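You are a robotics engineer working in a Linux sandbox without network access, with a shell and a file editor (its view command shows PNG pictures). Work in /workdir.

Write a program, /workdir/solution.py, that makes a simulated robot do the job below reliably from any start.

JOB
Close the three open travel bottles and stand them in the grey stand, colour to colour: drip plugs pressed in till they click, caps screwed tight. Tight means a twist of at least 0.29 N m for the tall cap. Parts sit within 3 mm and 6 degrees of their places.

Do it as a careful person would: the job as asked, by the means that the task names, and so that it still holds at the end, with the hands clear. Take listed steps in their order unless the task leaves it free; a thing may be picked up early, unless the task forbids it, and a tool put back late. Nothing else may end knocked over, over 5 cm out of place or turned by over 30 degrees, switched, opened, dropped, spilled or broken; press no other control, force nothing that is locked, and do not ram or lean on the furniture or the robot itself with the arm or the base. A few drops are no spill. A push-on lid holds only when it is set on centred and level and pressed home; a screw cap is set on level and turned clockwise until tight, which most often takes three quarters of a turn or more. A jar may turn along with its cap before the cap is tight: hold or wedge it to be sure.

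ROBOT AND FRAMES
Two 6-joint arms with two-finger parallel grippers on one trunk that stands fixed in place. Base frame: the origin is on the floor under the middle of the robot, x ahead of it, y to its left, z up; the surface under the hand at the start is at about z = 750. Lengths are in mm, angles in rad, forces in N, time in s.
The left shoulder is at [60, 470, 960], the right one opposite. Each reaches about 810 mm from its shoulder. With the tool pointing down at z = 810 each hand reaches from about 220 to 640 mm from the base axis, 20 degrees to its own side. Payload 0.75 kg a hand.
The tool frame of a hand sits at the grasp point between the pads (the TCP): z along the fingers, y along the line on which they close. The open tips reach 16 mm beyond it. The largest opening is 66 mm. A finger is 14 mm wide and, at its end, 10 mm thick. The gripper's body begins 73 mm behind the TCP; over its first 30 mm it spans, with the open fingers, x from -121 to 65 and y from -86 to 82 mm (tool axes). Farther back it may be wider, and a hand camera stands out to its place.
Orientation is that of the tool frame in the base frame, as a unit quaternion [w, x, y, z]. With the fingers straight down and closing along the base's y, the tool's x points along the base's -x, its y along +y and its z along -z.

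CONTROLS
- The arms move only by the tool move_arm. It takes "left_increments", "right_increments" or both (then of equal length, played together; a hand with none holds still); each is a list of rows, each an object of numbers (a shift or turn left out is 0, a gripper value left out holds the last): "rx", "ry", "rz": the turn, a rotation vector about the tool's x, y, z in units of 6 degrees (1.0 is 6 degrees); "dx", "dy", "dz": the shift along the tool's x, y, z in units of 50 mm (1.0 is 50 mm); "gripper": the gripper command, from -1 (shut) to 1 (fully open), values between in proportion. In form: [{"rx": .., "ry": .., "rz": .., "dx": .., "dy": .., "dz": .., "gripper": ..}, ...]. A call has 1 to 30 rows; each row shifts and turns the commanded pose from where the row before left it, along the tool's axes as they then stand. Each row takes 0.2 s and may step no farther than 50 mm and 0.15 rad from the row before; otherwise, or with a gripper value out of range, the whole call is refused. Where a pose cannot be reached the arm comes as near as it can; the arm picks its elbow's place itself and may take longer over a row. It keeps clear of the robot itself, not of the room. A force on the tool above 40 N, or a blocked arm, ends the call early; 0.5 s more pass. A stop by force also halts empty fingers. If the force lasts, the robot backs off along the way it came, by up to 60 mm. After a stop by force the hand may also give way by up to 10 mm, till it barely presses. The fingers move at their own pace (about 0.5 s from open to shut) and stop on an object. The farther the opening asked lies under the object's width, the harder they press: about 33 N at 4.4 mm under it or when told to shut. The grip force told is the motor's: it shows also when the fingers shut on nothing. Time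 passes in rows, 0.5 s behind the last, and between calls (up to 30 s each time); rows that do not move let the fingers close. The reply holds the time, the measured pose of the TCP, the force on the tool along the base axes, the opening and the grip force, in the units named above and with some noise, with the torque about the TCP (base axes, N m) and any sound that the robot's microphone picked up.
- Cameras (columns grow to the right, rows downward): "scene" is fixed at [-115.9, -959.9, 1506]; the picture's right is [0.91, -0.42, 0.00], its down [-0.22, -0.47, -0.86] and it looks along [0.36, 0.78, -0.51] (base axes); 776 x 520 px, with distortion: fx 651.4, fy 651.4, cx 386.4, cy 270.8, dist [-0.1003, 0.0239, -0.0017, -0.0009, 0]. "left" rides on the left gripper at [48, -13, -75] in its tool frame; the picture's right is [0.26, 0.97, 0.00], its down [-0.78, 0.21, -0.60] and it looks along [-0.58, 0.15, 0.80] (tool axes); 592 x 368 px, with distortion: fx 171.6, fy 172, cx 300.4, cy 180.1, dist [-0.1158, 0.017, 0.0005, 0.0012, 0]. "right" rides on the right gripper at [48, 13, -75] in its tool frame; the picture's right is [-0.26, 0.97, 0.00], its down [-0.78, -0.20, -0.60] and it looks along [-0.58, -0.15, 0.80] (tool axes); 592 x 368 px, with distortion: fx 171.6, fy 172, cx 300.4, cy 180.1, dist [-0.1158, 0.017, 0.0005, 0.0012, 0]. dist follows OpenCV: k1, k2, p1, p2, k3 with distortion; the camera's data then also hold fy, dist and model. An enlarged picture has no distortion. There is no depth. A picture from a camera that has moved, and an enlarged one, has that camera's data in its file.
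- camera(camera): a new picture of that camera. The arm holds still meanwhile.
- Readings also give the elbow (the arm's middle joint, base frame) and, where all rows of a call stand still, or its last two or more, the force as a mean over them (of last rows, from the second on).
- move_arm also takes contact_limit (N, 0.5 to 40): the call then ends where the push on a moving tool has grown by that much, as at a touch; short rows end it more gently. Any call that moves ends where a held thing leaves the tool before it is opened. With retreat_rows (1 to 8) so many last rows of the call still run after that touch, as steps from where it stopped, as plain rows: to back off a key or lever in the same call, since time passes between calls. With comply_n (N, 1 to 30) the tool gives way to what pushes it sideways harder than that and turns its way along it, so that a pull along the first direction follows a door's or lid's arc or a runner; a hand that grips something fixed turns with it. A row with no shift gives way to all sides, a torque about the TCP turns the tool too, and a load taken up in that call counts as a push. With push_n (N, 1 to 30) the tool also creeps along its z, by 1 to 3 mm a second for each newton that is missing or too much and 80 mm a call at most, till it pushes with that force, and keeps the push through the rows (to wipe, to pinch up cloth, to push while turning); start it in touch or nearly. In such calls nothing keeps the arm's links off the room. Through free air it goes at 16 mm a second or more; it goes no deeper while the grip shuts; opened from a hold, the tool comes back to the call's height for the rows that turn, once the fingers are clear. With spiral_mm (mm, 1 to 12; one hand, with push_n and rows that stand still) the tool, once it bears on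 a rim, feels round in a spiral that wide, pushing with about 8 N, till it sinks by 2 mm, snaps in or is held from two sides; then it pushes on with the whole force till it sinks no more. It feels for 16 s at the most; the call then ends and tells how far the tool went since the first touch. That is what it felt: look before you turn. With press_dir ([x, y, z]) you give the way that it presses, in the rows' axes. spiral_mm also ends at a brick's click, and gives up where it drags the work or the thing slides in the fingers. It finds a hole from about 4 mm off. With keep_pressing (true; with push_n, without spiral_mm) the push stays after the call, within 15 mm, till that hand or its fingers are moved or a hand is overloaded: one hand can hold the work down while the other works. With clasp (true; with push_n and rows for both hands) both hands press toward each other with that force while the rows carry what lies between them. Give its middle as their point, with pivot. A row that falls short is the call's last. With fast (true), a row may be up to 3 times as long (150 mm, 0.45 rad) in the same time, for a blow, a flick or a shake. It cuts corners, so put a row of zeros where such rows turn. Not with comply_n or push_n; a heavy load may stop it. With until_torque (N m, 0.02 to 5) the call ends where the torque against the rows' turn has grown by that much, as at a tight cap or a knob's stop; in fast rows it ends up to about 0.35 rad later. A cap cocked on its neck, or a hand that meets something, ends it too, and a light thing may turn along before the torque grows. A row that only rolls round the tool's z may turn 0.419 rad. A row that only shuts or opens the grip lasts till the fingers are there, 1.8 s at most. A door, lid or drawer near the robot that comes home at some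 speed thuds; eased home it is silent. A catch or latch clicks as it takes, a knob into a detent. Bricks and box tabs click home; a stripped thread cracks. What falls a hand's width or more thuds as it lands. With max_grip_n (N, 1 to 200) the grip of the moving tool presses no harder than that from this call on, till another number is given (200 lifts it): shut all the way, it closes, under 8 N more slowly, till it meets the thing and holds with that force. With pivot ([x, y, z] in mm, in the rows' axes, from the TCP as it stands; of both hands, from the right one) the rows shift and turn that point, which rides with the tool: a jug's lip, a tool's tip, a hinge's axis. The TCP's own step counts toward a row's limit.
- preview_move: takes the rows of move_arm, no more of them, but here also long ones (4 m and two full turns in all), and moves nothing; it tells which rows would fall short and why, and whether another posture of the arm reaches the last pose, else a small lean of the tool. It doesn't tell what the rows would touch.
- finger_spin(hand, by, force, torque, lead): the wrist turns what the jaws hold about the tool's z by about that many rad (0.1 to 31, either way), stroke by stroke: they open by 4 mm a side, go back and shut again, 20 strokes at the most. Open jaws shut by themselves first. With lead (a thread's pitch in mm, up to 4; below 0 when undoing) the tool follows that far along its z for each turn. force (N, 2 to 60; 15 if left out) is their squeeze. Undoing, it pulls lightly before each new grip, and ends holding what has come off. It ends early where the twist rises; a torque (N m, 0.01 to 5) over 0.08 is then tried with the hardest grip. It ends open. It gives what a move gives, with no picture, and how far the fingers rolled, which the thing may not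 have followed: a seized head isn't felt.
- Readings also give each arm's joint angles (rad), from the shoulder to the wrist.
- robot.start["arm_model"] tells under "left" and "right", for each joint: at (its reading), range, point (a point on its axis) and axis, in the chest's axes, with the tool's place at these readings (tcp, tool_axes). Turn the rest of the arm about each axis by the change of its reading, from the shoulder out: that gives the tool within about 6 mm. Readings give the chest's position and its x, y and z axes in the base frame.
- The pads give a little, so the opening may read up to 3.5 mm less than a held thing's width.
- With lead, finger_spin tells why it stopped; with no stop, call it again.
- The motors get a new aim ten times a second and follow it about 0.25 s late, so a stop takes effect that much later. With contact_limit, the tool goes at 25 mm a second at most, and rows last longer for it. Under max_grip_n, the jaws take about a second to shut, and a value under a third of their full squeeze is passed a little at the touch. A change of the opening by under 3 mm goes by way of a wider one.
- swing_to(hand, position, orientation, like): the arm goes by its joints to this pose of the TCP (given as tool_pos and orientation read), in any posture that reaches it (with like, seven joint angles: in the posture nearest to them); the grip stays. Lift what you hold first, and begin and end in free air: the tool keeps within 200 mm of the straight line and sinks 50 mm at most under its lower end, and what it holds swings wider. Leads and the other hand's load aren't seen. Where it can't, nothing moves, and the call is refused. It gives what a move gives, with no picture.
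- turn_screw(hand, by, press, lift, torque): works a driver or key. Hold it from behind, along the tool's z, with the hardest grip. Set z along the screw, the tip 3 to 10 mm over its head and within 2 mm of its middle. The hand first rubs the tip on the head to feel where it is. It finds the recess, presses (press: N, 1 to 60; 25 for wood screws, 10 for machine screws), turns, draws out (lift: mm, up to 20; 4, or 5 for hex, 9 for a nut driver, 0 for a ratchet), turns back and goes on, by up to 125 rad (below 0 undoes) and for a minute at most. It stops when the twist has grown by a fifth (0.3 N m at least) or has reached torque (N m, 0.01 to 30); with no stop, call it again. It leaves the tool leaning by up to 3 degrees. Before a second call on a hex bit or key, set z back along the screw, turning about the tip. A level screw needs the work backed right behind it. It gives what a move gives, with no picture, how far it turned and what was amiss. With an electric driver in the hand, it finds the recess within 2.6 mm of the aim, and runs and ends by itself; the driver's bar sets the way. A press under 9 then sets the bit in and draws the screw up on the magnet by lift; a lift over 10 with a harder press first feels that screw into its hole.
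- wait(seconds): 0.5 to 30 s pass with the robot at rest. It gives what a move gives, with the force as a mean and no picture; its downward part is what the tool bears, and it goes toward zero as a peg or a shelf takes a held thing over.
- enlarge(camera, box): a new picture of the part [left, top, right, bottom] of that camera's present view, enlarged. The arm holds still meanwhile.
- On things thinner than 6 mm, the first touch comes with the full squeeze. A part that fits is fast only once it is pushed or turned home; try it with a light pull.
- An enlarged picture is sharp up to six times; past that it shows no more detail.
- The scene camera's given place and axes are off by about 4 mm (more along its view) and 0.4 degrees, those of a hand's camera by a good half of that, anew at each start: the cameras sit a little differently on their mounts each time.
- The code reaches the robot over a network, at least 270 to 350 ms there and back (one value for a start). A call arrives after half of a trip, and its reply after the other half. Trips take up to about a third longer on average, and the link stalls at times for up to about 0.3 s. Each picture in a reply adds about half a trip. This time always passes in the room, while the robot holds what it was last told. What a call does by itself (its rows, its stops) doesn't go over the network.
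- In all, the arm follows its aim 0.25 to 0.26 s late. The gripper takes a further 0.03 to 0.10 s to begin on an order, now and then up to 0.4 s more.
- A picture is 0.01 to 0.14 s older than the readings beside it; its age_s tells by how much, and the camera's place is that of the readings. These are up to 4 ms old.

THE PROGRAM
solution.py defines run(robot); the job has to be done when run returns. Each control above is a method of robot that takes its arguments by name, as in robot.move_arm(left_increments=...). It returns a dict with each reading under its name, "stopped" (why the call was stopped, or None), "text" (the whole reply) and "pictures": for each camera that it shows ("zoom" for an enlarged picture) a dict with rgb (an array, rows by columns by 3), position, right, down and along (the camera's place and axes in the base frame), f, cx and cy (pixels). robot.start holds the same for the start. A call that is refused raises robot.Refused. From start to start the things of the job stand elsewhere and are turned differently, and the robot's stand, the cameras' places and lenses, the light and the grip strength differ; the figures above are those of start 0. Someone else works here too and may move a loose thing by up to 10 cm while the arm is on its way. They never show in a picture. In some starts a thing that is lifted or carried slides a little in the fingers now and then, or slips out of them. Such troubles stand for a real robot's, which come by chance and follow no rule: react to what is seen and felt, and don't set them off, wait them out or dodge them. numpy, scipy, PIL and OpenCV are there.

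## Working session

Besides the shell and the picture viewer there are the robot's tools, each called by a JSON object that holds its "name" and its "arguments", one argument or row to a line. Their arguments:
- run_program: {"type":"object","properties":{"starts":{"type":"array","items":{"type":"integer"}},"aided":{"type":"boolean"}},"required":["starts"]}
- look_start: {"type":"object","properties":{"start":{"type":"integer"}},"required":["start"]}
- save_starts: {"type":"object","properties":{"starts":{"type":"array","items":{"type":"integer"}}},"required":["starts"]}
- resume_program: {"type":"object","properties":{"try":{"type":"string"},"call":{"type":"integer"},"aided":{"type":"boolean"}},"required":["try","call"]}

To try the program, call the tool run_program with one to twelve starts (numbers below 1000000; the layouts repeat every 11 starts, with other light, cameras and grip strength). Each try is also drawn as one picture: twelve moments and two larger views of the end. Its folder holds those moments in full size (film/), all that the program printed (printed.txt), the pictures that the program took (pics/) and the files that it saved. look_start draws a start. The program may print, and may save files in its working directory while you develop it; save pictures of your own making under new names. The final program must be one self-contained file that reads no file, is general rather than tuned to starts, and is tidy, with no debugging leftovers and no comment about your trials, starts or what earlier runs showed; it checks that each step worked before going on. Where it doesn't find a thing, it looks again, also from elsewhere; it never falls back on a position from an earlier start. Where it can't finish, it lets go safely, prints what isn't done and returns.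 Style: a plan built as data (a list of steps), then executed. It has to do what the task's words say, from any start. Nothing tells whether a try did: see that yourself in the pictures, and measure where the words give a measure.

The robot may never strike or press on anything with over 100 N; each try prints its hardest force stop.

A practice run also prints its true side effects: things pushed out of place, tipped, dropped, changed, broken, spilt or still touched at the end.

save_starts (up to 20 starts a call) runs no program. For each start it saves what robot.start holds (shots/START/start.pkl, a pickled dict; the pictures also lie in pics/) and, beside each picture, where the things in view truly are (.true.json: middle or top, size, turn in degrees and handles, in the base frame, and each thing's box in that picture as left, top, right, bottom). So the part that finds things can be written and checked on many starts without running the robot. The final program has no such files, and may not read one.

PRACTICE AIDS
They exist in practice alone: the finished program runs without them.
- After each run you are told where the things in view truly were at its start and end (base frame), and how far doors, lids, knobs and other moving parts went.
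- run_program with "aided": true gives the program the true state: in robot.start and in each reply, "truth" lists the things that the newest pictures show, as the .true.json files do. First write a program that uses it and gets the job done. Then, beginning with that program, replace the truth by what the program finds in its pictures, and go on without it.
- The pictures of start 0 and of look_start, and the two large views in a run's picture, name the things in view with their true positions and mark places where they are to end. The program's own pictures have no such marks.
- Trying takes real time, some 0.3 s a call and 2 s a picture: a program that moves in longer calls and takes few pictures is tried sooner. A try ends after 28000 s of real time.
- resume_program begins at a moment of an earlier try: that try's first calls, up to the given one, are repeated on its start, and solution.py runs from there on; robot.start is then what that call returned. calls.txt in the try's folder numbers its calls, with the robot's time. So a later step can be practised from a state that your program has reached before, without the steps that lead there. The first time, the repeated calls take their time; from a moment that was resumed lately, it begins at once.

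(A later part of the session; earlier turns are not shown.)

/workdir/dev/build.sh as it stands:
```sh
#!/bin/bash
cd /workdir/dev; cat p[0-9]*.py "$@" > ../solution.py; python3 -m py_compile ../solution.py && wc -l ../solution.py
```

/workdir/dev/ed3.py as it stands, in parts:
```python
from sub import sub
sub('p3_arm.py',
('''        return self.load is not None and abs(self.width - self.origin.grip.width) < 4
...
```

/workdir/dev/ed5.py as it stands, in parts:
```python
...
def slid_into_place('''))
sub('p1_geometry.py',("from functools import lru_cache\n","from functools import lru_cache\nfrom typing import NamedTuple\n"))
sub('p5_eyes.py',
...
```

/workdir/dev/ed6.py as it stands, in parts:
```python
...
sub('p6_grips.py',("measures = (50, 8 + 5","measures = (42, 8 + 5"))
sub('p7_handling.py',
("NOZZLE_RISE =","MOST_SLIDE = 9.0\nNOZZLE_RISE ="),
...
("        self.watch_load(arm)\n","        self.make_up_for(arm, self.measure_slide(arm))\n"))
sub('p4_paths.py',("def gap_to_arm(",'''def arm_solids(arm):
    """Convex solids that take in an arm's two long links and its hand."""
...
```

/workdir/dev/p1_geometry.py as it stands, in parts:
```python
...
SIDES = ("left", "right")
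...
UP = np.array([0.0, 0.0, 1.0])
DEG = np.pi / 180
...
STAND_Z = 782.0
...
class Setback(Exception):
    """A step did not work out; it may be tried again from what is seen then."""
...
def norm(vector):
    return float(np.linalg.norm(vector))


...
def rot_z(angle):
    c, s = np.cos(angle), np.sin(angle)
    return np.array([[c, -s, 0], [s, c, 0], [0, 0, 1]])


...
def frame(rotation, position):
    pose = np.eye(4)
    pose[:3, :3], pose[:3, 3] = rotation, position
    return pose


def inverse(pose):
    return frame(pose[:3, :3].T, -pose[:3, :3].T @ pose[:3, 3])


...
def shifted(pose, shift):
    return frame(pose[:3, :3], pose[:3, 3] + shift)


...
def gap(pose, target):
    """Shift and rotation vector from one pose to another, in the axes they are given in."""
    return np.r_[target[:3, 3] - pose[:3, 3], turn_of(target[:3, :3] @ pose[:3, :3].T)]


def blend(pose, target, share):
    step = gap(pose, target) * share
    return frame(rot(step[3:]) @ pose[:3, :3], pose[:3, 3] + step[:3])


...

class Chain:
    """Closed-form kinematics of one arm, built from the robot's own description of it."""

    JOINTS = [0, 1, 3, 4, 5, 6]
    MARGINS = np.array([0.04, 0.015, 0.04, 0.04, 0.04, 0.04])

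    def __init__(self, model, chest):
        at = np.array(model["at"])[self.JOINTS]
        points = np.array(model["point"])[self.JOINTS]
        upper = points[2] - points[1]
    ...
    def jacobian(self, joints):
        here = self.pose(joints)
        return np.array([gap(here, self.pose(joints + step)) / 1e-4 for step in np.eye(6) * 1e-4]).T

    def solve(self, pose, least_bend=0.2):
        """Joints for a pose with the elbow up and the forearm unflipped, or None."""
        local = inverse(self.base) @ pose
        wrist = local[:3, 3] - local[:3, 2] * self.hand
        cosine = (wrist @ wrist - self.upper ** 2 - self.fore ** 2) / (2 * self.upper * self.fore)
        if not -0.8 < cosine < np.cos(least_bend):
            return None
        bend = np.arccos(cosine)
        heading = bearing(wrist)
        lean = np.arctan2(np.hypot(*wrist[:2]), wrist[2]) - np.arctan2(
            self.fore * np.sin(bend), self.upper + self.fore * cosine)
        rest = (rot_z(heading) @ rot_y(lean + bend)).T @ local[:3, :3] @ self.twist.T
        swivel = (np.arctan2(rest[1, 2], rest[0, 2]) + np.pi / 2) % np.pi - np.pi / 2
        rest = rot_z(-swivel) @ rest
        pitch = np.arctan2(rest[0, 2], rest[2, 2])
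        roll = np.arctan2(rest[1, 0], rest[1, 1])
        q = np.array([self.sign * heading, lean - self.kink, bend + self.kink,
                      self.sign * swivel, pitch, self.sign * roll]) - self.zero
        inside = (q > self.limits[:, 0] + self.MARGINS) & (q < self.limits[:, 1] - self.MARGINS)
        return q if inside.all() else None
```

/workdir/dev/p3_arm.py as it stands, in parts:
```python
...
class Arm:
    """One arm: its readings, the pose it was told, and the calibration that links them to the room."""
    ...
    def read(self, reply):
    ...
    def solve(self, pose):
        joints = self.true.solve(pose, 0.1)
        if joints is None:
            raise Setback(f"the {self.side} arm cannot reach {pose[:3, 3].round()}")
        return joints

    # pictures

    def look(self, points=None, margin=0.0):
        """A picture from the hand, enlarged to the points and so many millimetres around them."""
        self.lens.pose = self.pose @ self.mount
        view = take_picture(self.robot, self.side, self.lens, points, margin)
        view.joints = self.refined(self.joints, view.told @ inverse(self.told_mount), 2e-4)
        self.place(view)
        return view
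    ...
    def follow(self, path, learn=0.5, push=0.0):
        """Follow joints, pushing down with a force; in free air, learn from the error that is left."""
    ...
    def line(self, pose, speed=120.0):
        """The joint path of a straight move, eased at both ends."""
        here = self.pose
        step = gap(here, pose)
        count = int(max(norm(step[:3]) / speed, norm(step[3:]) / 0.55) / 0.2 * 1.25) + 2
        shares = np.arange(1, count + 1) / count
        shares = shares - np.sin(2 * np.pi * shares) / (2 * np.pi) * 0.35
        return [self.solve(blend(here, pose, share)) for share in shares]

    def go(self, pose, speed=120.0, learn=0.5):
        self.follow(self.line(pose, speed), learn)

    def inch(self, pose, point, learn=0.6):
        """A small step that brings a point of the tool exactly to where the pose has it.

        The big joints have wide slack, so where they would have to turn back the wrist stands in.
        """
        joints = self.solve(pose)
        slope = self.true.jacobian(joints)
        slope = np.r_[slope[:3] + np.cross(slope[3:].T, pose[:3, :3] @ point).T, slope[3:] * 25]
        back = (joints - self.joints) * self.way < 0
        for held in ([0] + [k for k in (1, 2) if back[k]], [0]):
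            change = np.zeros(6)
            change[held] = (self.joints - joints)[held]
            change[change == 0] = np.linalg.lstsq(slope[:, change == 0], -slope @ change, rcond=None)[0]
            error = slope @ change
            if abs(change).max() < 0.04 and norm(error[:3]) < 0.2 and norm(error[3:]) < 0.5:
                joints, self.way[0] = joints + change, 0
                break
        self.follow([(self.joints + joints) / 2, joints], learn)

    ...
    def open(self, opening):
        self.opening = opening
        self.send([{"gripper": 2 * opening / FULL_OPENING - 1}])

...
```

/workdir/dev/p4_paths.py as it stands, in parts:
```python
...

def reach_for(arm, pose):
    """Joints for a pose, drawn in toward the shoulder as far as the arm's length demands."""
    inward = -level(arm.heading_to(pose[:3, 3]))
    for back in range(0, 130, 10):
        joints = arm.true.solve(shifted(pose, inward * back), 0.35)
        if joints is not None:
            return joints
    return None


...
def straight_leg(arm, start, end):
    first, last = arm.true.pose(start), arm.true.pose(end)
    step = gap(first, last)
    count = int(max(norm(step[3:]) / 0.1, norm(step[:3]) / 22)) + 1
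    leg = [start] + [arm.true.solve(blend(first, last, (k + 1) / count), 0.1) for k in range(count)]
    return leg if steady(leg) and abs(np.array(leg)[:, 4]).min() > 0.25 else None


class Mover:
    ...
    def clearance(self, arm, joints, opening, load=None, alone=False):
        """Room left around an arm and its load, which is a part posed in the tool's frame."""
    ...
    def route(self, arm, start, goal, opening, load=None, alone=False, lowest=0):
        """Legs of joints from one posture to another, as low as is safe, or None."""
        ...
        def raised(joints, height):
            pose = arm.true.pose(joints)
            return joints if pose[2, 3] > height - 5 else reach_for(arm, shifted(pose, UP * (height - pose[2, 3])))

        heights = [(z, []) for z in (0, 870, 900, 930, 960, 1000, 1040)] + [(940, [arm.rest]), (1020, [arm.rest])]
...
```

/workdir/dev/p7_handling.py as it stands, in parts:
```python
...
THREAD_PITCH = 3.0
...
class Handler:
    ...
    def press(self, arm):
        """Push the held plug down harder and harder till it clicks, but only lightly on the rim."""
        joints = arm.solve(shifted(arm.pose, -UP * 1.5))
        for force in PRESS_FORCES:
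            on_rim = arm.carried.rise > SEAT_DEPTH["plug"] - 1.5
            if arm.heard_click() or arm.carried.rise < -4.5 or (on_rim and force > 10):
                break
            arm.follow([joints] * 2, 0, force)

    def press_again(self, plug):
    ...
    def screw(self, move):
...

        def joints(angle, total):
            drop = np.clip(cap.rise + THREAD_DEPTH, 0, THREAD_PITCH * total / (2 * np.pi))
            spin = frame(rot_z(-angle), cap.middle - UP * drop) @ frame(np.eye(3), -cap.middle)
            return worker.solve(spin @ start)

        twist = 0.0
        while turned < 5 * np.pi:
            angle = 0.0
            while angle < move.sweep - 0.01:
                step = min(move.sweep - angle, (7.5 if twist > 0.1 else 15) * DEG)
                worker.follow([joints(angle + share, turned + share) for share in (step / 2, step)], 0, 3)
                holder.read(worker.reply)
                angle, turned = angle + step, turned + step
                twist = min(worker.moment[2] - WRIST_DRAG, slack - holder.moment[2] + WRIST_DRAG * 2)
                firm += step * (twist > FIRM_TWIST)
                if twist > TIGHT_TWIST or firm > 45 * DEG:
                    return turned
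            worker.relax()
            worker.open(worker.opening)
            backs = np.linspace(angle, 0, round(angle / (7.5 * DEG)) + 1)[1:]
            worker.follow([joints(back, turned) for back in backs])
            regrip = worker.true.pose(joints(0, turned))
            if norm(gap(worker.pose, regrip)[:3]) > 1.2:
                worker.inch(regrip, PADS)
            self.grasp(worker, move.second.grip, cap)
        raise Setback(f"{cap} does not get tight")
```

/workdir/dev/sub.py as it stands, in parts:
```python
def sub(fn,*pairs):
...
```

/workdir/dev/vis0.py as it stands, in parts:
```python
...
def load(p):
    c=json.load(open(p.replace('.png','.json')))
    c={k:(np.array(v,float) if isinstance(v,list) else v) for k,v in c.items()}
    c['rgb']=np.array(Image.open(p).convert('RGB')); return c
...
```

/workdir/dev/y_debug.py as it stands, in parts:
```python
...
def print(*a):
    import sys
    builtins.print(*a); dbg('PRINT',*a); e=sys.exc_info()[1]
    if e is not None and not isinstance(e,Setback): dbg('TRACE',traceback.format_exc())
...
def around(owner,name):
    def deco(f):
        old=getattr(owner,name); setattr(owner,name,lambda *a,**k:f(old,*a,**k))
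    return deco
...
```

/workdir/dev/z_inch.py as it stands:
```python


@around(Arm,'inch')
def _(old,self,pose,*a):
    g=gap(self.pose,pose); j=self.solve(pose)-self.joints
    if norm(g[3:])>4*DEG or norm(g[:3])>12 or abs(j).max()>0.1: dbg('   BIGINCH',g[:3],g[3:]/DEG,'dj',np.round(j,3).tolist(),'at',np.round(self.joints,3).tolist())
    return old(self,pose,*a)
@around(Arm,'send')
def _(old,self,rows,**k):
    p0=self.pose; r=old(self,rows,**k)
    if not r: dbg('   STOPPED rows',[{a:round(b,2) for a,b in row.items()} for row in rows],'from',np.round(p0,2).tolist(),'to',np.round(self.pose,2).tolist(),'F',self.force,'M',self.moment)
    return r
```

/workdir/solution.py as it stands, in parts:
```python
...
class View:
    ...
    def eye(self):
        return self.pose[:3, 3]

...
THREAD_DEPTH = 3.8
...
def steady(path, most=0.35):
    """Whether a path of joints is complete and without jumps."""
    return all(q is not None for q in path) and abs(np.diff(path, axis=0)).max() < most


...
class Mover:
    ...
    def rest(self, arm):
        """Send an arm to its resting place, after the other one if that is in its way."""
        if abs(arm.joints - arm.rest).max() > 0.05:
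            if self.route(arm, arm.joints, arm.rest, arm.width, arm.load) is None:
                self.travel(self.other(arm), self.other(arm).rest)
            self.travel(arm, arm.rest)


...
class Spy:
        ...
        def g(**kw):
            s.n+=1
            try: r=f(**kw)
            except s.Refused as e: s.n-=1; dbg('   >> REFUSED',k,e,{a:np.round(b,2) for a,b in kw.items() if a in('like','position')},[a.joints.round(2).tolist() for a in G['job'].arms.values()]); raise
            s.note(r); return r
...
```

View /workdir/pics/a.png

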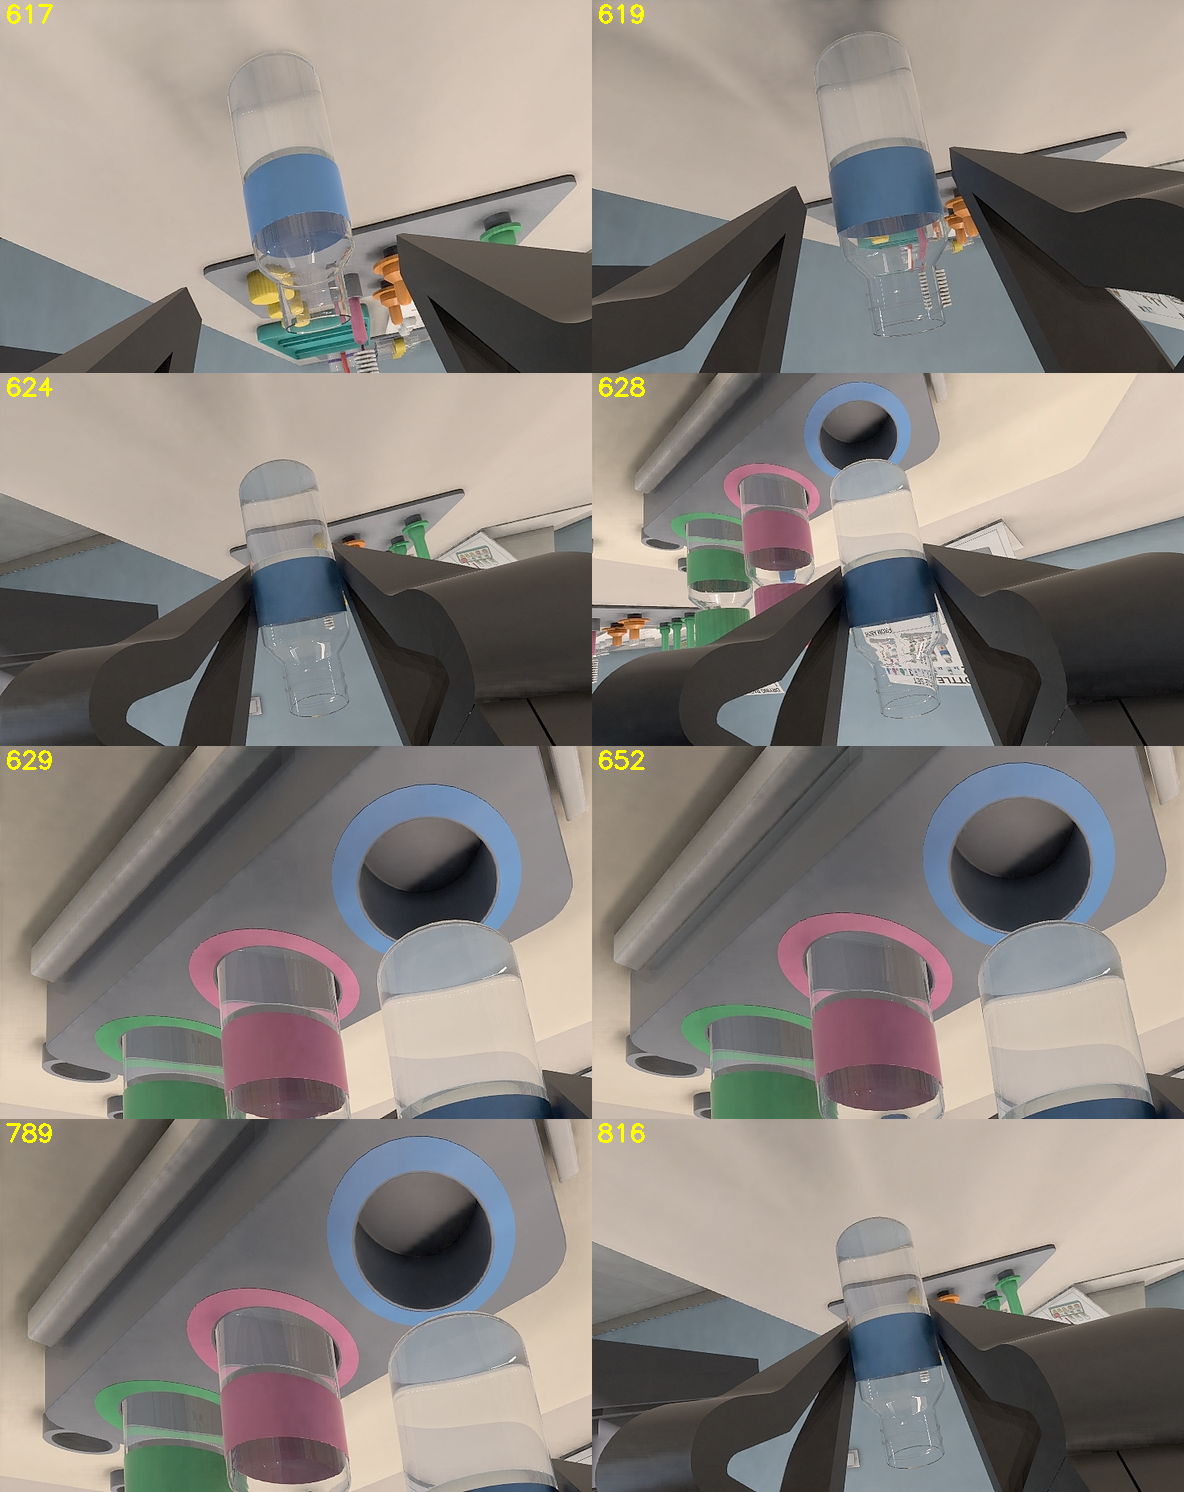

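```bash
cd /workdir/dev; cat off.py | head -30; cat s5.py; python3 - <<'EOF'
from off import *
import pickle,json,glob
s=pickle.load(open(sorted(glob.glob('/workdir/shots/*/start.pkl'))[0],'rb'))
class R: start=s
arm=Arm(R,'right')
for n in (619,629,652,675,688,711,724,747,771,789,843):
    d=json.load(open(glob.glob(f'/workdir/runs/032_start205/pics/{n}_*.json')[0]))
    P=frame(np.array([d['right'],d['down'],d['along']]).T,d['position'])
    U,_,V=np.linalg.svd(P[:3,:3]); P[:3,:3]=U@V
    T=P@inverse(arm.told_mount)
    print(n,T[:3,3].round(1),T[:3,2].round(2),np.round(arm.told.solve(T),3).tolist())
EOF
```

```text
import glob,pickle,json,time,sys
for _f in sorted(glob.glob('/workdir/dev/p[0-9]*.py')): exec(compile(open(_f).read(),_f,'exec'))
from PIL import Image
np.set_printoptions(suppress=True,precision=2,linewidth=200)
def mkview(d):
    T=d['told']; pic=dict(rgb=d['rgb'],f=d['focal'][0],fy=d['focal'][1],cx=d['middle'][0],cy=d['middle'][1],dist=d['dist'],position=T[:3,3],right=T[:3,0],down=T[:3,1],along=T[:3,2])
    v=View(pic); v.pose=d['pose']; v.tool=d['tool']; v.raw=d['rgb']; v.d=d; return v
def loadlog(run): return pickle.load(open(f'/workdir/runs/{run}/log.pkl','rb'))
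def sheet(ims,cols,scale=1.0,out='/workdir/pics/a.png'):
    w=max(i.shape[1] for i in ims);h=max(i.shape[0] for i in ims); rows=(len(ims)+cols-1)//cols
    W=np.zeros((h*rows,w*cols,3),np.uint8)
    for k,i in enumerate(ims): W[h*(k//cols):h*(k//cols)+i.shape[0],w*(k%cols):w*(k%cols)+i.shape[1]]=i
    if scale!=1: W=cv2.resize(W,None,fx=scale,fy=scale,interpolation=cv2.INTER_AREA)
    Image.fromarray(W).save(out)
def dots(im,px,col=(255,255,0),r=1):
    for p in np.reshape(px,(-1,2)):
        if np.isfinite(p).all() and abs(p).max()<5000: cv2.circle(im,(int(p[0]*8),int(p[1]*8)),int(r*8),col,-1,cv2.LINE_AA,3)
def bright(im,g=0.55): return (255*(im/255.)**g).astype(np.uint8)
def unpack(d):
    d=dict(d); d['rgb']=cv2.imdecode(d['jpg'],1); return mkview(d)
def unpacks(ss): return [Sight(unpack(s['view']),s['covers'],s['drift']) for s in ss]
def draw(view,part,im=None,col=(255,255,0)):
    im=bright(view.raw,.75).copy() if im is None else im
    px=band_outline(view,part)[1] if part.kind=='bottle' else outline(view,[carry(part.pose,s) for s in solids_of(part.kind)])[1]
    if part.kind=='bottle': dots(im,view.project(carry(part.pose,circle(24)*MOUTH[1]+UP*MOUTH[0])),(255,0,0))
    dots(im,px,col); return im
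def fitsize(im,w=592): return cv2.resize(im,(w,int(im.shape[0]*w/im.shape[1])),interpolation=cv2.INTER_AREA)
import glob,re,sys,collections
rows=[]
for f in sorted(glob.glob('/workdir/runs/02[03469]_*/debug.txt')):
    cur=None
    for l in open(f):
        m=re.search(r'PLAN toward_seat the (\w+) (\w+) (\w+) g(\d+f?) h(\S+) lean (\d+)',l)
        if m: cur=dict(f=f.split('/')[3],kind=m[2],col=m[1],side=m[3],g=m[4],sinks=[],ups=[],n=0); rows.append(cur)
        if cur is None: continue
        m=re.search(r'(line_up|sink) -> rise (\S+) F \[(.*?)\] off \[(.*?)\]',l)
        if m: cur['ups' if m[1]=='line_up' else 'sinks'].append((float(m[2]),[float(x) for x in m[4].split()],[float(x) for x in m[3].split()]))
for kind in('bottle','plug','cap'):
    r=[x for x in rows if x['kind']==kind and x['ups']]
    print(kind,len(r),sorted(collections.Counter(len(x['ups']) for x in r).items()))
    by=collections.defaultdict(list)
    for x in r: by[x['g']].append(len(x['ups']))
    print('  ',{g:(len(v),sum(k>1 for k in v)) for g,v in sorted(by.items())})
for x in rows:
    if x['kind']=='bottle' and len(x['ups'])>1: print(x['f'],x['col'],x['side'],x['g'],' | '.join(f"up{u[1]} -> {s[0]} {s[1]} F{s[2]}" for u,s in zip(x['ups'],x['sinks'])))
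619 [ 466.7 -350.2  813.2] [ 0.02 -0.73 -0.69] [0.582, 0.752, 1.496, -0.672, 1.439, 2.44]
629 [449.5   2.9 860.8] [ 0.7  -0.2  -0.68] [1.119, 0.971, 0.881, -0.861, 1.25, 1.659]
652 [449.4   4.2 866.3] [ 0.71 -0.18 -0.68] [1.12, 0.956, 0.894, -0.868, 1.24, 1.659]
675 [450.2   1.9 864.4] [ 0.71 -0.19 -0.68] [1.117, 0.96, 0.891, -0.864, 1.247, 1.652]
688 [451.6   4.7 869.8] [ 0.71 -0.19 -0.68] [1.118, 0.96, 0.875, -0.865, 1.249, 1.65]
711 [451.2   4.3 868.4] [ 0.71 -0.19 -0.67] [1.119, 0.962, 0.878, -0.869, 1.249, 1.65]
724 [450.4   3.  865.7] [ 0.71 -0.19 -0.68] [1.119, 0.962, 0.885, -0.868, 1.249, 1.653]
747 [450.8   2.7 866.3] [ 0.71 -0.2  -0.67] [1.119, 0.964, 0.882, -0.87, 1.253, 1.652]
771 [450.1   3.7 867.1] [ 0.71 -0.19 -0.68] [1.119, 0.96, 0.884, -0.866, 1.248, 1.65]
789 [451.    4.7 869.6] [ 0.72 -0.19 -0.67] [1.12, 0.961, 0.877, -0.872, 1.251, 1.652]
843 [451.   -2.8 868.7] [ 0.09  0.21 -0.97] [0.852, 0.876, 0.84, 0.071, 1.205, -0.469]
```

```bash
cd /workdir/dev; cat sub.py; python3 - <<'EOF'
from sub import sub
sub('p1_geometry.py',
 ('''    def solve(self, pose, least_bend=0.2):
        """Joints for a pose with the elbow up and the forearm unflipped, or None."""
''','''    def solve(self, pose, least_bend=0.2, like=np.zeros(6)):
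        """Joints for a pose with the elbow up and the forearm turned least from another posture, or None."""
'''),
 ('''        swivel = (np.arctan2(rest[1, 2], rest[0, 2]) + np.pi / 2) % np.pi - np.pi / 2
''','''        least_swivel = self.sign * like[3] - np.pi / 2
        swivel = (np.arctan2(rest[1, 2], rest[0, 2]) - least_swivel) % np.pi + least_swivel
'''))
sub('p3_arm.py',
 ('''            raise Setback(f"the {self.side} arm cannot reach {pose[:3, 3].round()}")
        return joints
''','''            raise Setback(f"the {self.side} arm cannot reach {pose[:3, 3].round()}")
        return joints

    def onward(self, poses):
        """Joints for poses that follow on from the present one, without turning the wrist over."""
        path = [self.joints]
        for pose in poses:
            joints = self.true.solve(pose, 0.1, path[-1])
            path.append(self.solve(pose) if joints is None else joints)
        return path[1:]
'''),
 ('''        return [self.solve(blend(here, pose, share)) for share in shares]
''','''        return self.onward(blend(here, pose, share) for share in shares)
'''),
 ('''        joints = self.solve(pose)
        slope = self.true.jacobian(joints)
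''','''        joints = self.onward([pose])[0]
        if not steady([self.joints, joints]):
            return self.go(pose, 40, learn)
        slope = self.true.jacobian(joints)
'''))
sub('p7_handling.py',
 ('''        joints = arm.solve(shifted(arm.pose, -UP * 1.5))
''','''        path = arm.onward([shifted(arm.pose, -UP * 1.5)] * 2)
'''),
 ('''            arm.follow([joints] * 2, 0, force)
''','''            arm.follow(path, 0, force)
'''),
 ('''        def joints(angle, total):
            drop = np.clip(cap.rise + THREAD_DEPTH, 0, THREAD_PITCH * total / (2 * np.pi))
            spin = frame(rot_z(-angle), cap.middle - UP * drop) @ frame(np.eye(3), -cap.middle)
            return worker.solve(spin @ start)
''','''        def pose(angle, total):
            drop = np.clip(cap.rise + THREAD_DEPTH, 0, THREAD_PITCH * total / (2 * np.pi))
            return frame(rot_z(-angle), cap.middle - UP * drop) @ frame(np.eye(3), -cap.middle) @ start
'''),
 ('''                worker.follow([joints(angle + share, turned + share) for share in (step / 2, step)], 0, 3)
''','''                worker.follow(worker.onward(pose(angle + share, turned + share) for share in (step / 2, step)), 0, 3)
'''),
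 ('''            worker.follow([joints(back, turned) for back in backs])
            regrip = worker.true.pose(joints(0, turned))
''','''            worker.follow(worker.onward(pose(back, turned) for back in backs))
            regrip = pose(0, turned)
'''))
EOF
awk 'length>120' p*.py; diff <(cat p[0-9]*.py) old/v26/solution.py | grep -c '^[<>]'
python3 - <<'EOF'
from off import *
s=pickle.load(open(sorted(glob.glob('/workdir/shots/*/start.pkl'))[0],'rb'))
class R: start=s
old={}; exec(open('/workdir/dev/old/v26/solution.py').read(),old)
rng=np.random.default_rng(0)
for side in SIDES:
    arm=Arm(R,side); o=old['Arm'](R,side); arm.true.zero=o.true.zero=rng.normal(0,.03,6)
    same=n=jo=jn=0
    for k in range(20000):
        q=np.array([rng.uniform(-1,1.2),rng.uniform(.2,1.1),rng.uniform(.8,2.3),rng.uniform(-1.7,1.7),rng.uniform(.3,1.6)*rng.choice([-1,1]),rng.uniform(-2.8,2.8)])
        P=arm.true.pose(q); a,b=arm.true.solve(P),o.true.solve(P)
        assert (a is None)==(b is None) and (a is None or abs(a-b).max()<1e-9)
        arm.joints=q; T=shifted(P,rng.normal(0,3,3))
        try: c=arm.onward([T])[0]
        except Setback: continue
        assert norm(gap(arm.true.pose(c),T))<1e-6
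        d=o.true.solve(T,.1); n+=1; jn+=abs(c-q).max()>.35; jo+= d is not None and abs(d-q).max()>.35
    print(side,n,'jumps old',jo,'new',jn)
EOF
```

```text
def sub(fn,*pairs):
    s=open(fn).read()
    for a,b in pairs:
        if isinstance(a,tuple):
            i=s.index(a[0]); j=s.index(a[1],i) if a[1] else len(s); s=s[:i]+b+s[j:]
        else:
            assert a in s,(fn,a); s=s.replace(a,b)
    open(fn,'w').write(s)
36
left 20000 jumps old 1480 new 0
right 20000 jumps old 1482 new 0
```

```bash
cd /workdir/dev; python3 - <<'EOF'
from sub import sub
sub('p1_geometry.py',
 ('''like=np.zeros(6)):''','''like=UNTURNED):'''),
 ('''class Chain:
''','''UNTURNED = np.zeros(6)


class Chain:
'''))
sub('p4_paths.py',
 ('''def reach_for(arm, pose):
''','''def reach_for(arm, pose, like=UNTURNED):
'''),
 ('''arm.true.solve(shifted(pose, inward * back), 0.35)''','''arm.true.solve(shifted(pose, inward * back), 0.35, like)'''),
 ('''    return leg if steady(leg) and abs''','''    return leg if steady(leg + [end]) and abs'''),
 ('''            return joints if pose[2, 3] > height - 5 else reach_for(arm, shifted(pose, UP * (height - pose[2, 3])))
''','''            rise = height - pose[2, 3]
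            return joints if rise < 5 else reach_for(arm, shifted(pose, UP * rise), joints)
'''))
EOF
grep -n -B8 -A3 "^UNTURNED" p1_geometry.py; grep -n "class Room" -A22 p2d_parts.py; grep -n "class Stand" -A12 p*.py
cat > t_flip.py <<'EOF'
from off import *
s=pickle.load(open(sorted(glob.glob('/workdir/shots/*/start.pkl'))[0],'rb'))
class R: start=s
old={}; exec(open('/workdir/dev/old/v26/solution.py').read(),old)
def world(g):
    arms={k:g['Arm'](R,k) for k in SIDES}
    for a in arms.values(): a.joints=a.rest.copy()
    room=g['Room'](g['Stand'](np.array([400.,40,STAND_Z]),np.pi/2),[a.true for a in arms.values()]); room.surveyed=True
    return arms,g['Mover'](arms,room)
A,M=world(globals()); Ao,Mo=world(old)
rng=np.random.default_rng(1)
for lo,hi in ((0,1.2),(1.35,1.57),(1.57,1.7)):
    n=fo=fn=jump=worse=0
    while n<60:
        side=SIDES[n%2]; arm=A[side]
        q=np.array([rng.uniform(-.3,1.2),rng.uniform(.2,1.1),rng.uniform(.8,2.3),rng.uniform(lo,hi)*rng.choice([-1,1]),rng.uniform(.3,1.6)*rng.choice([-1,1]),rng.uniform(-2.8,2.8)])
        P=arm.true.pose(q)
        if not(780<P[2,3]<830 and P[2,2]<-.3 and abs(P[2,1])<.3 and P[0,3]>300) or M.clearance(arm,q,38)<6: continue
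        n+=1
        ro=Mo.route(Ao[side],q,arm.rest,38); rn=M.route(arm,q,arm.rest,38); rb=M.route(arm,arm.rest,q,38)
        fo+=ro is None; fn+=rn is None; worse+= rn is None and ro is not None
        for r in (rn,rb):
            if r: jump+=not steady([x for l in r for x in l])
    print(lo,hi,'no way old',fo,'new',fn,'worse',worse,'jumps',jump)
EOF
python3 t_flip.py
```

```text
124-
125-def hand_axes(heading, lean=0.0, roll=0.0):
126-    """Tool axes with the fingers down, swung by `lean` toward `heading`, then rolled."""
127-    return rot_z(heading) @ rot_y(np.pi - lean) @ rot_z(roll)
128-
129-
130-# ---------------------------------------------------------------- kinematics
131-
132:UNTURNED = np.zeros(6)
133-
134-
135-class Chain:
p2a_vision.py:137:class Stand:
p2a_vision.py-138-    centre: np.ndarray
p2a_vision.py-139-    heading: float
p2a_vision.py-140-
p2a_vision.py-141-    def hole(self, colour):
p2a_vision.py-142-        return self.centre + level(self.heading) * HOLE_OFFSET[colour]
p2a_vision.py-143-
p2a_vision.py-144-    def local(self, points):
p2a_vision.py-145-        return (np.asarray(points) - self.centre) @ rot_z(self.heading)
p2a_vision.py-146-
p2a_vision.py-147-
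p2a_vision.py-148-def spot_stand(view, around, reach):
p2a_vision.py-149-    """The best match for the three rings in a top view of the picture, and its score (0 to 1)."""
0 1.2 no way old 0 new 0 worse 0 jumps 0
1.35 1.57 no way old 1 new 0 worse 0 jumps 0
1.57 1.7 no way old 5 new 0 worse 0 jumps 0
```

```bash
cd /workdir/dev; cat > z_force.py <<'EOF'


@around(Planner,'reaches')
def _(old,self,choices,*a):
    r=old(self,choices,*a)
    here=abs(np.array(G['robot'].start['pictures']['scene']['position'])-[-419,583,1894]).max()<3
    if here and choices[0].key==('bottle','blue') and not any(self.failures.values()):
        r={k:v for k,v in r.items() if abs(k[1].slant-45*DEG)<.01}
    return r
EOF
./build.sh y_debug.py z_inch.py z_force.py
```

```text
2813 ../solution.py
```

{"name": "run_program", "arguments": {
  "starts": [207,205,86,83],
  "aided": true
}}

```text
start 207: the program ran to its end; ended at 1365 s after 861 calls; force stops 0; side effects: none; picture: runs/034_start207/film.png
truly, at the start (base frame, mm): blue-banded bottle middle [577.0, 123.0, 796.0], turned -132.0 degrees; pink-banded bottle middle [361.0, 311.0, 796.0], turned -84.0 degrees; green-banded bottle middle [544.0, 270.0, 796.0], turned 147.0 degrees; drip plug middle [518.0, 66.0, 767.0], turned -14.0 degrees; tall cap middle [468.0, 82.0, 772.0], turned 12.0 degrees; drip plug middle [344.0, -207.0, 759.0], turned 9.0 degrees; tall cap middle [618.0, -183.0, 766.0], turned 50.0 degrees; drip plug middle [604.0, -1.0, 761.0], turned -81.0 degrees; tall cap middle [479.0, -269.0, 766.0], turned 164.0 degrees; bottle stand middle [398.0, 39.0, 769.0], turned -90.0 degrees; bottle board middle [433.0, 29.0, 758.0], turned -90.0 degrees; washed cap middle [361.0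, -435.0, 767.0], turned -90.0 degrees; bottle brush middle [428.0, -495.0, 812.0], turned -90.0 degrees
truly, at the end (base frame, mm): blue-banded bottle middle [401.0, 103.0, 808.0], turned -146.0 degrees; pink-banded bottle middle [401.0, 43.0, 808.0], turned -120.0 degrees; green-banded bottle middle [401.0, -17.0, 808.0], turned 103.0 degrees; tall cap middle [401.0, 103.0, 856.0], turned -108.0 degrees; tall cap middle [401.0, 43.0, 856.0], turned -16.0 degrees; tall cap middle [401.0, -17.0, 856.0], turned 113.0 degrees; bottle brush middle [428.0, -495.0, 812.0], turned -90.0 degrees; washed cap middle [361.0, -495.0, 767.0], turned -90.0 degrees; washed cap middle [361.0, -435.0, 767.0], turned -90.0 degrees; washed cap middle [361.0, -555.0, 767.0], turned -90.0 degrees; short peg middle [468.0, -450.0, 780.0], turned -90.0 degrees; lens box middle [358.0, 535.0, 759.0], turned -86.0 degrees; short peg middle [468.0, -540.0, 780.0], turned -90.0 degrees; peg board middle [453.0, -495.0, 764.0], turned -90.0 degrees; wipes box middle [463.0, 530.0, 758.0], turned -95.0 degrees; long peg middle [543.0, -495.0, 795.0], turned -90.0 degrees
Setback while trying to press the green drip plug in till it clicks: the green plug is not where it was
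All three bottles are closed and stand in their holes.

start 205: the program ran to its end; ended at 1533 s after 919 calls; force stops 0; side effects: none; picture: runs/034_start205/film.png
truly, at the start (base frame, mm): blue-banded bottle middle [463.0, -363.0, 796.0], turned 142.0 degrees; pink-banded bottle middle [646.0, 8.0, 796.0], turned -3.0 degrees; green-banded bottle middle [365.0, 83.0, 802.0], turned 87.0 degrees; drip plug middle [332.0, 14.0, 759.0], turned -156.0 degrees; tall cap middle [589.0, -220.0, 772.0], turned 177.0 degrees; drip plug middle [619.0, 93.0, 764.0], turned 50.0 degrees; tall cap middle [425.0, -302.0, 766.0], turned 98.0 degrees; drip plug middle [507.0, -18.0, 767.0], turned -176.0 degrees; tall cap middle [633.0, -85.0, 766.0], turned 8.0 degrees; bottle brush middle [478.0, -595.0, 812.0], turned -90.0 degrees; washed cap middle [411.0, -535.0, 767.0], turned -90.0 degrees; lens box middle [408.0, 435.0, 759.0], turned -86.0 degrees; short peg middle [518.0, -550.0, 780.0], turned -90.0 degrees; washed cap middle [411.0, -595.0, 767.0], turned -90.0 degrees; long peg middle [593.0, -535.0, 795.0], turned -90.0 degrees; wipes box middle [513.0, 430.0, 758.0], turned -95.0 degrees
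truly, at the end (base frame, mm): blue-banded bottle middle [451.0, -5.0, 808.0], turned -147.0 degrees; pink-banded bottle middle [450.0, -65.0, 808.0], turned -78.0 degrees; green-banded bottle middle [451.0, -124.0, 808.0], turned 100.0 degrees; tall cap middle [451.0, -5.0, 856.0], turned 114.0 degrees; tall cap middle [450.0, -65.0, 856.0], turned 56.0 degrees; tall cap middle [451.0, -124.0, 856.0], turned -69.0 degrees; bottle brush middle [478.0, -595.0, 812.0], turned -90.0 degrees; washed cap middle [411.0, -535.0, 767.0], turned -90.0 degrees; lens box middle [408.0, 435.0, 759.0], turned -86.0 degrees; washed cap middle [411.0, -595.0, 767.0], turned -90.0 degrees; short peg middle [518.0, -550.0, 780.0], turned -90.0 degrees; wipes box middle [513.0, 430.0, 758.0], turned -95.0 degrees; washed cap middle [411.0, -655.0, 767.0], turned -90.0 degrees; peg board middle [503.0, -595.0, 764.0], turned -90.0 degrees; long peg middle [593.0, -535.0, 795.0], turned -90.0 degrees; short peg middle [518.0, -640.0, 780.0], turned -90.0 degrees
All three bottles are closed and stand in their holes.

start 86: the program ran to its end; ended at 1184 s after 747 calls; force stops 0; side effects: none; picture: runs/034_start86/film.png
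truly, at the start (base frame, mm): blue-banded bottle middle [577.0, 123.0, 796.0], turned -132.0 degrees; pink-banded bottle middle [362.0, 310.0, 796.0], turned -84.0 degrees; green-banded bottle middle [544.0, 270.0, 796.0], turned 147.0 degrees; drip plug middle [518.0, 66.0, 767.0], turned -14.0 degrees; tall cap middle [468.0, 82.0, 772.0], turned 12.0 degrees; drip plug middle [344.0, -207.0, 759.0], turned 9.0 degrees; tall cap middle [618.0, -183.0, 766.0], turned 50.0 degrees; drip plug middle [604.0, -2.0, 761.0], turned -81.0 degrees; tall cap middle [479.0, -269.0, 766.0], turned 164.0 degrees; bottle stand middle [398.0, 39.0, 769.0], turned -90.0 degrees; bottle board middle [433.0, 29.0, 758.0], turned -90.0 degrees; washed cap middle [361.0, -435.0, 767.0], turned -90.0 degrees; short peg middle [468.0, -450.0, 780.0], turned -90.0 degrees; bottle brush middle [428.0, -495.0, 812.0], turned -90.0 degrees; long peg middle [543.0, -435.0, 795.0], turned -90.0 degrees; washed cap middle [361.0, -495.0, 767.0], turned -90.0 degrees
truly, at the end (base frame, mm): blue-banded bottle middle [401.0, 103.0, 808.0], turned -165.0 degrees; pink-banded bottle middle [401.0, 43.0, 808.0], turned -118.0 degrees; green-banded bottle middle [400.0, -16.0, 808.0], turned 103.0 degrees; tall cap middle [401.0, 103.0, 856.0], turned -139.0 degrees; tall cap middle [401.0, 43.0, 856.0], turned -14.0 degrees; tall cap middle [400.0, -16.0, 856.0], turned 111.0 degrees; bottle brush middle [428.0, -495.0, 812.0], turned -90.0 degrees; washed cap middle [361.0, -435.0, 767.0], turned -90.0 degrees; washed cap middle [361.0, -495.0, 767.0], turned -90.0 degrees; washed cap middle [361.0, -555.0, 767.0], turned -90.0 degrees; lens box middle [358.0, 535.0, 759.0], turned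 -86.0 degrees; short peg middle [468.0, -450.0, 780.0], turned -90.0 degrees; short peg middle [468.0, -540.0, 780.0], turned -90.0 degrees; peg board middle [453.0, -495.0, 764.0], turned -90.0 degrees; wipes box middle [463.0, 530.0, 758.0], turned -95.0 degrees; long peg middle [543.0, -435.0, 795.0], turned -90.0 degrees
All three bottles are closed and stand in their holes.

start 83: the program ran to its end; ended at 1240 s after 752 calls; force stops 0; side effects: none; picture: runs/034_start83/film.png
truly, at the start (base frame, mm): blue-banded bottle middle [626.0, 81.0, 796.0], turned 8.0 degrees; pink-banded bottle middle [524.0, 276.0, 802.0], turned -111.0 degrees; green-banded bottle middle [460.0, 298.0, 802.0], turned 115.0 degrees; drip plug middle [284.0, 259.0, 761.0], turned 180.0 degrees; tall cap middle [486.0, -132.0, 766.0], turned 108.0 degrees; drip plug middle [568.0, -9.0, 764.0], turned -61.0 degrees; tall cap middle [290.0, 81.0, 766.0], turned -6.0 degrees; drip plug middle [550.0, 123.0, 767.0], turned 137.0 degrees; tall cap middle [539.0, -149.0, 766.0], turned -18.0 degrees; bottle stand middle [398.0, 139.0, 769.0], turned -90.0 degrees; bottle board middle [433.0, 129.0, 758.0], turned -90.0 degrees; washed cap middle [361.0, -335.0, 767.0], turned -90.0 degrees; bottle brush middle [428.0, -395.0, 812.0], turned -90.0 degrees; short peg middle [468.0, -350.0, 780.0], turned -90.0 degrees; washed cap middle [361.0, -395.0, 767.0], turned -90.0 degrees; long peg middle [543.0, -335.0, 795.0], turned -90.0 degrees
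truly, at the end (base frame, mm): blue-banded bottle middle [402.0, 202.0, 808.0], turned 13.0 degrees; pink-banded bottle middle [401.0, 143.0, 808.0], turned -169.0 degrees; green-banded bottle middle [401.0, 83.0, 808.0], turned 72.0 degrees; tall cap middle [402.0, 202.0, 856.0], turned 111.0 degrees; tall cap middle [401.0, 143.0, 856.0], turned -79.0 degrees; tall cap middle [401.0, 83.0, 856.0], turned -54.0 degrees; bottle brush middle [428.0, -395.0, 812.0], turned -90.0 degrees; washed cap middle [361.0, -455.0, 767.0], turned -90.0 degrees; washed cap middle [361.0, -395.0, 767.0], turned -90.0 degrees; short peg middle [468.0, -440.0, 780.0], turned -90.0 degrees; washed cap middle [361.0, -335.0, 767.0], turned -90.0 degrees; short peg middle [468.0, -350.0, 780.0], turned -90.0 degrees; peg board middle [453.0, -395.0, 764.0], turned -90.0 degrees; long peg middle [543.0, -455.0, 795.0], turned -90.0 degrees; long peg middle [543.0, -395.0, 795.0], turned -90.0 degrees; lens box middle [358.0, 635.0, 759.0], turned -86.0 degrees
All three bottles are closed and stand in their holes.
```

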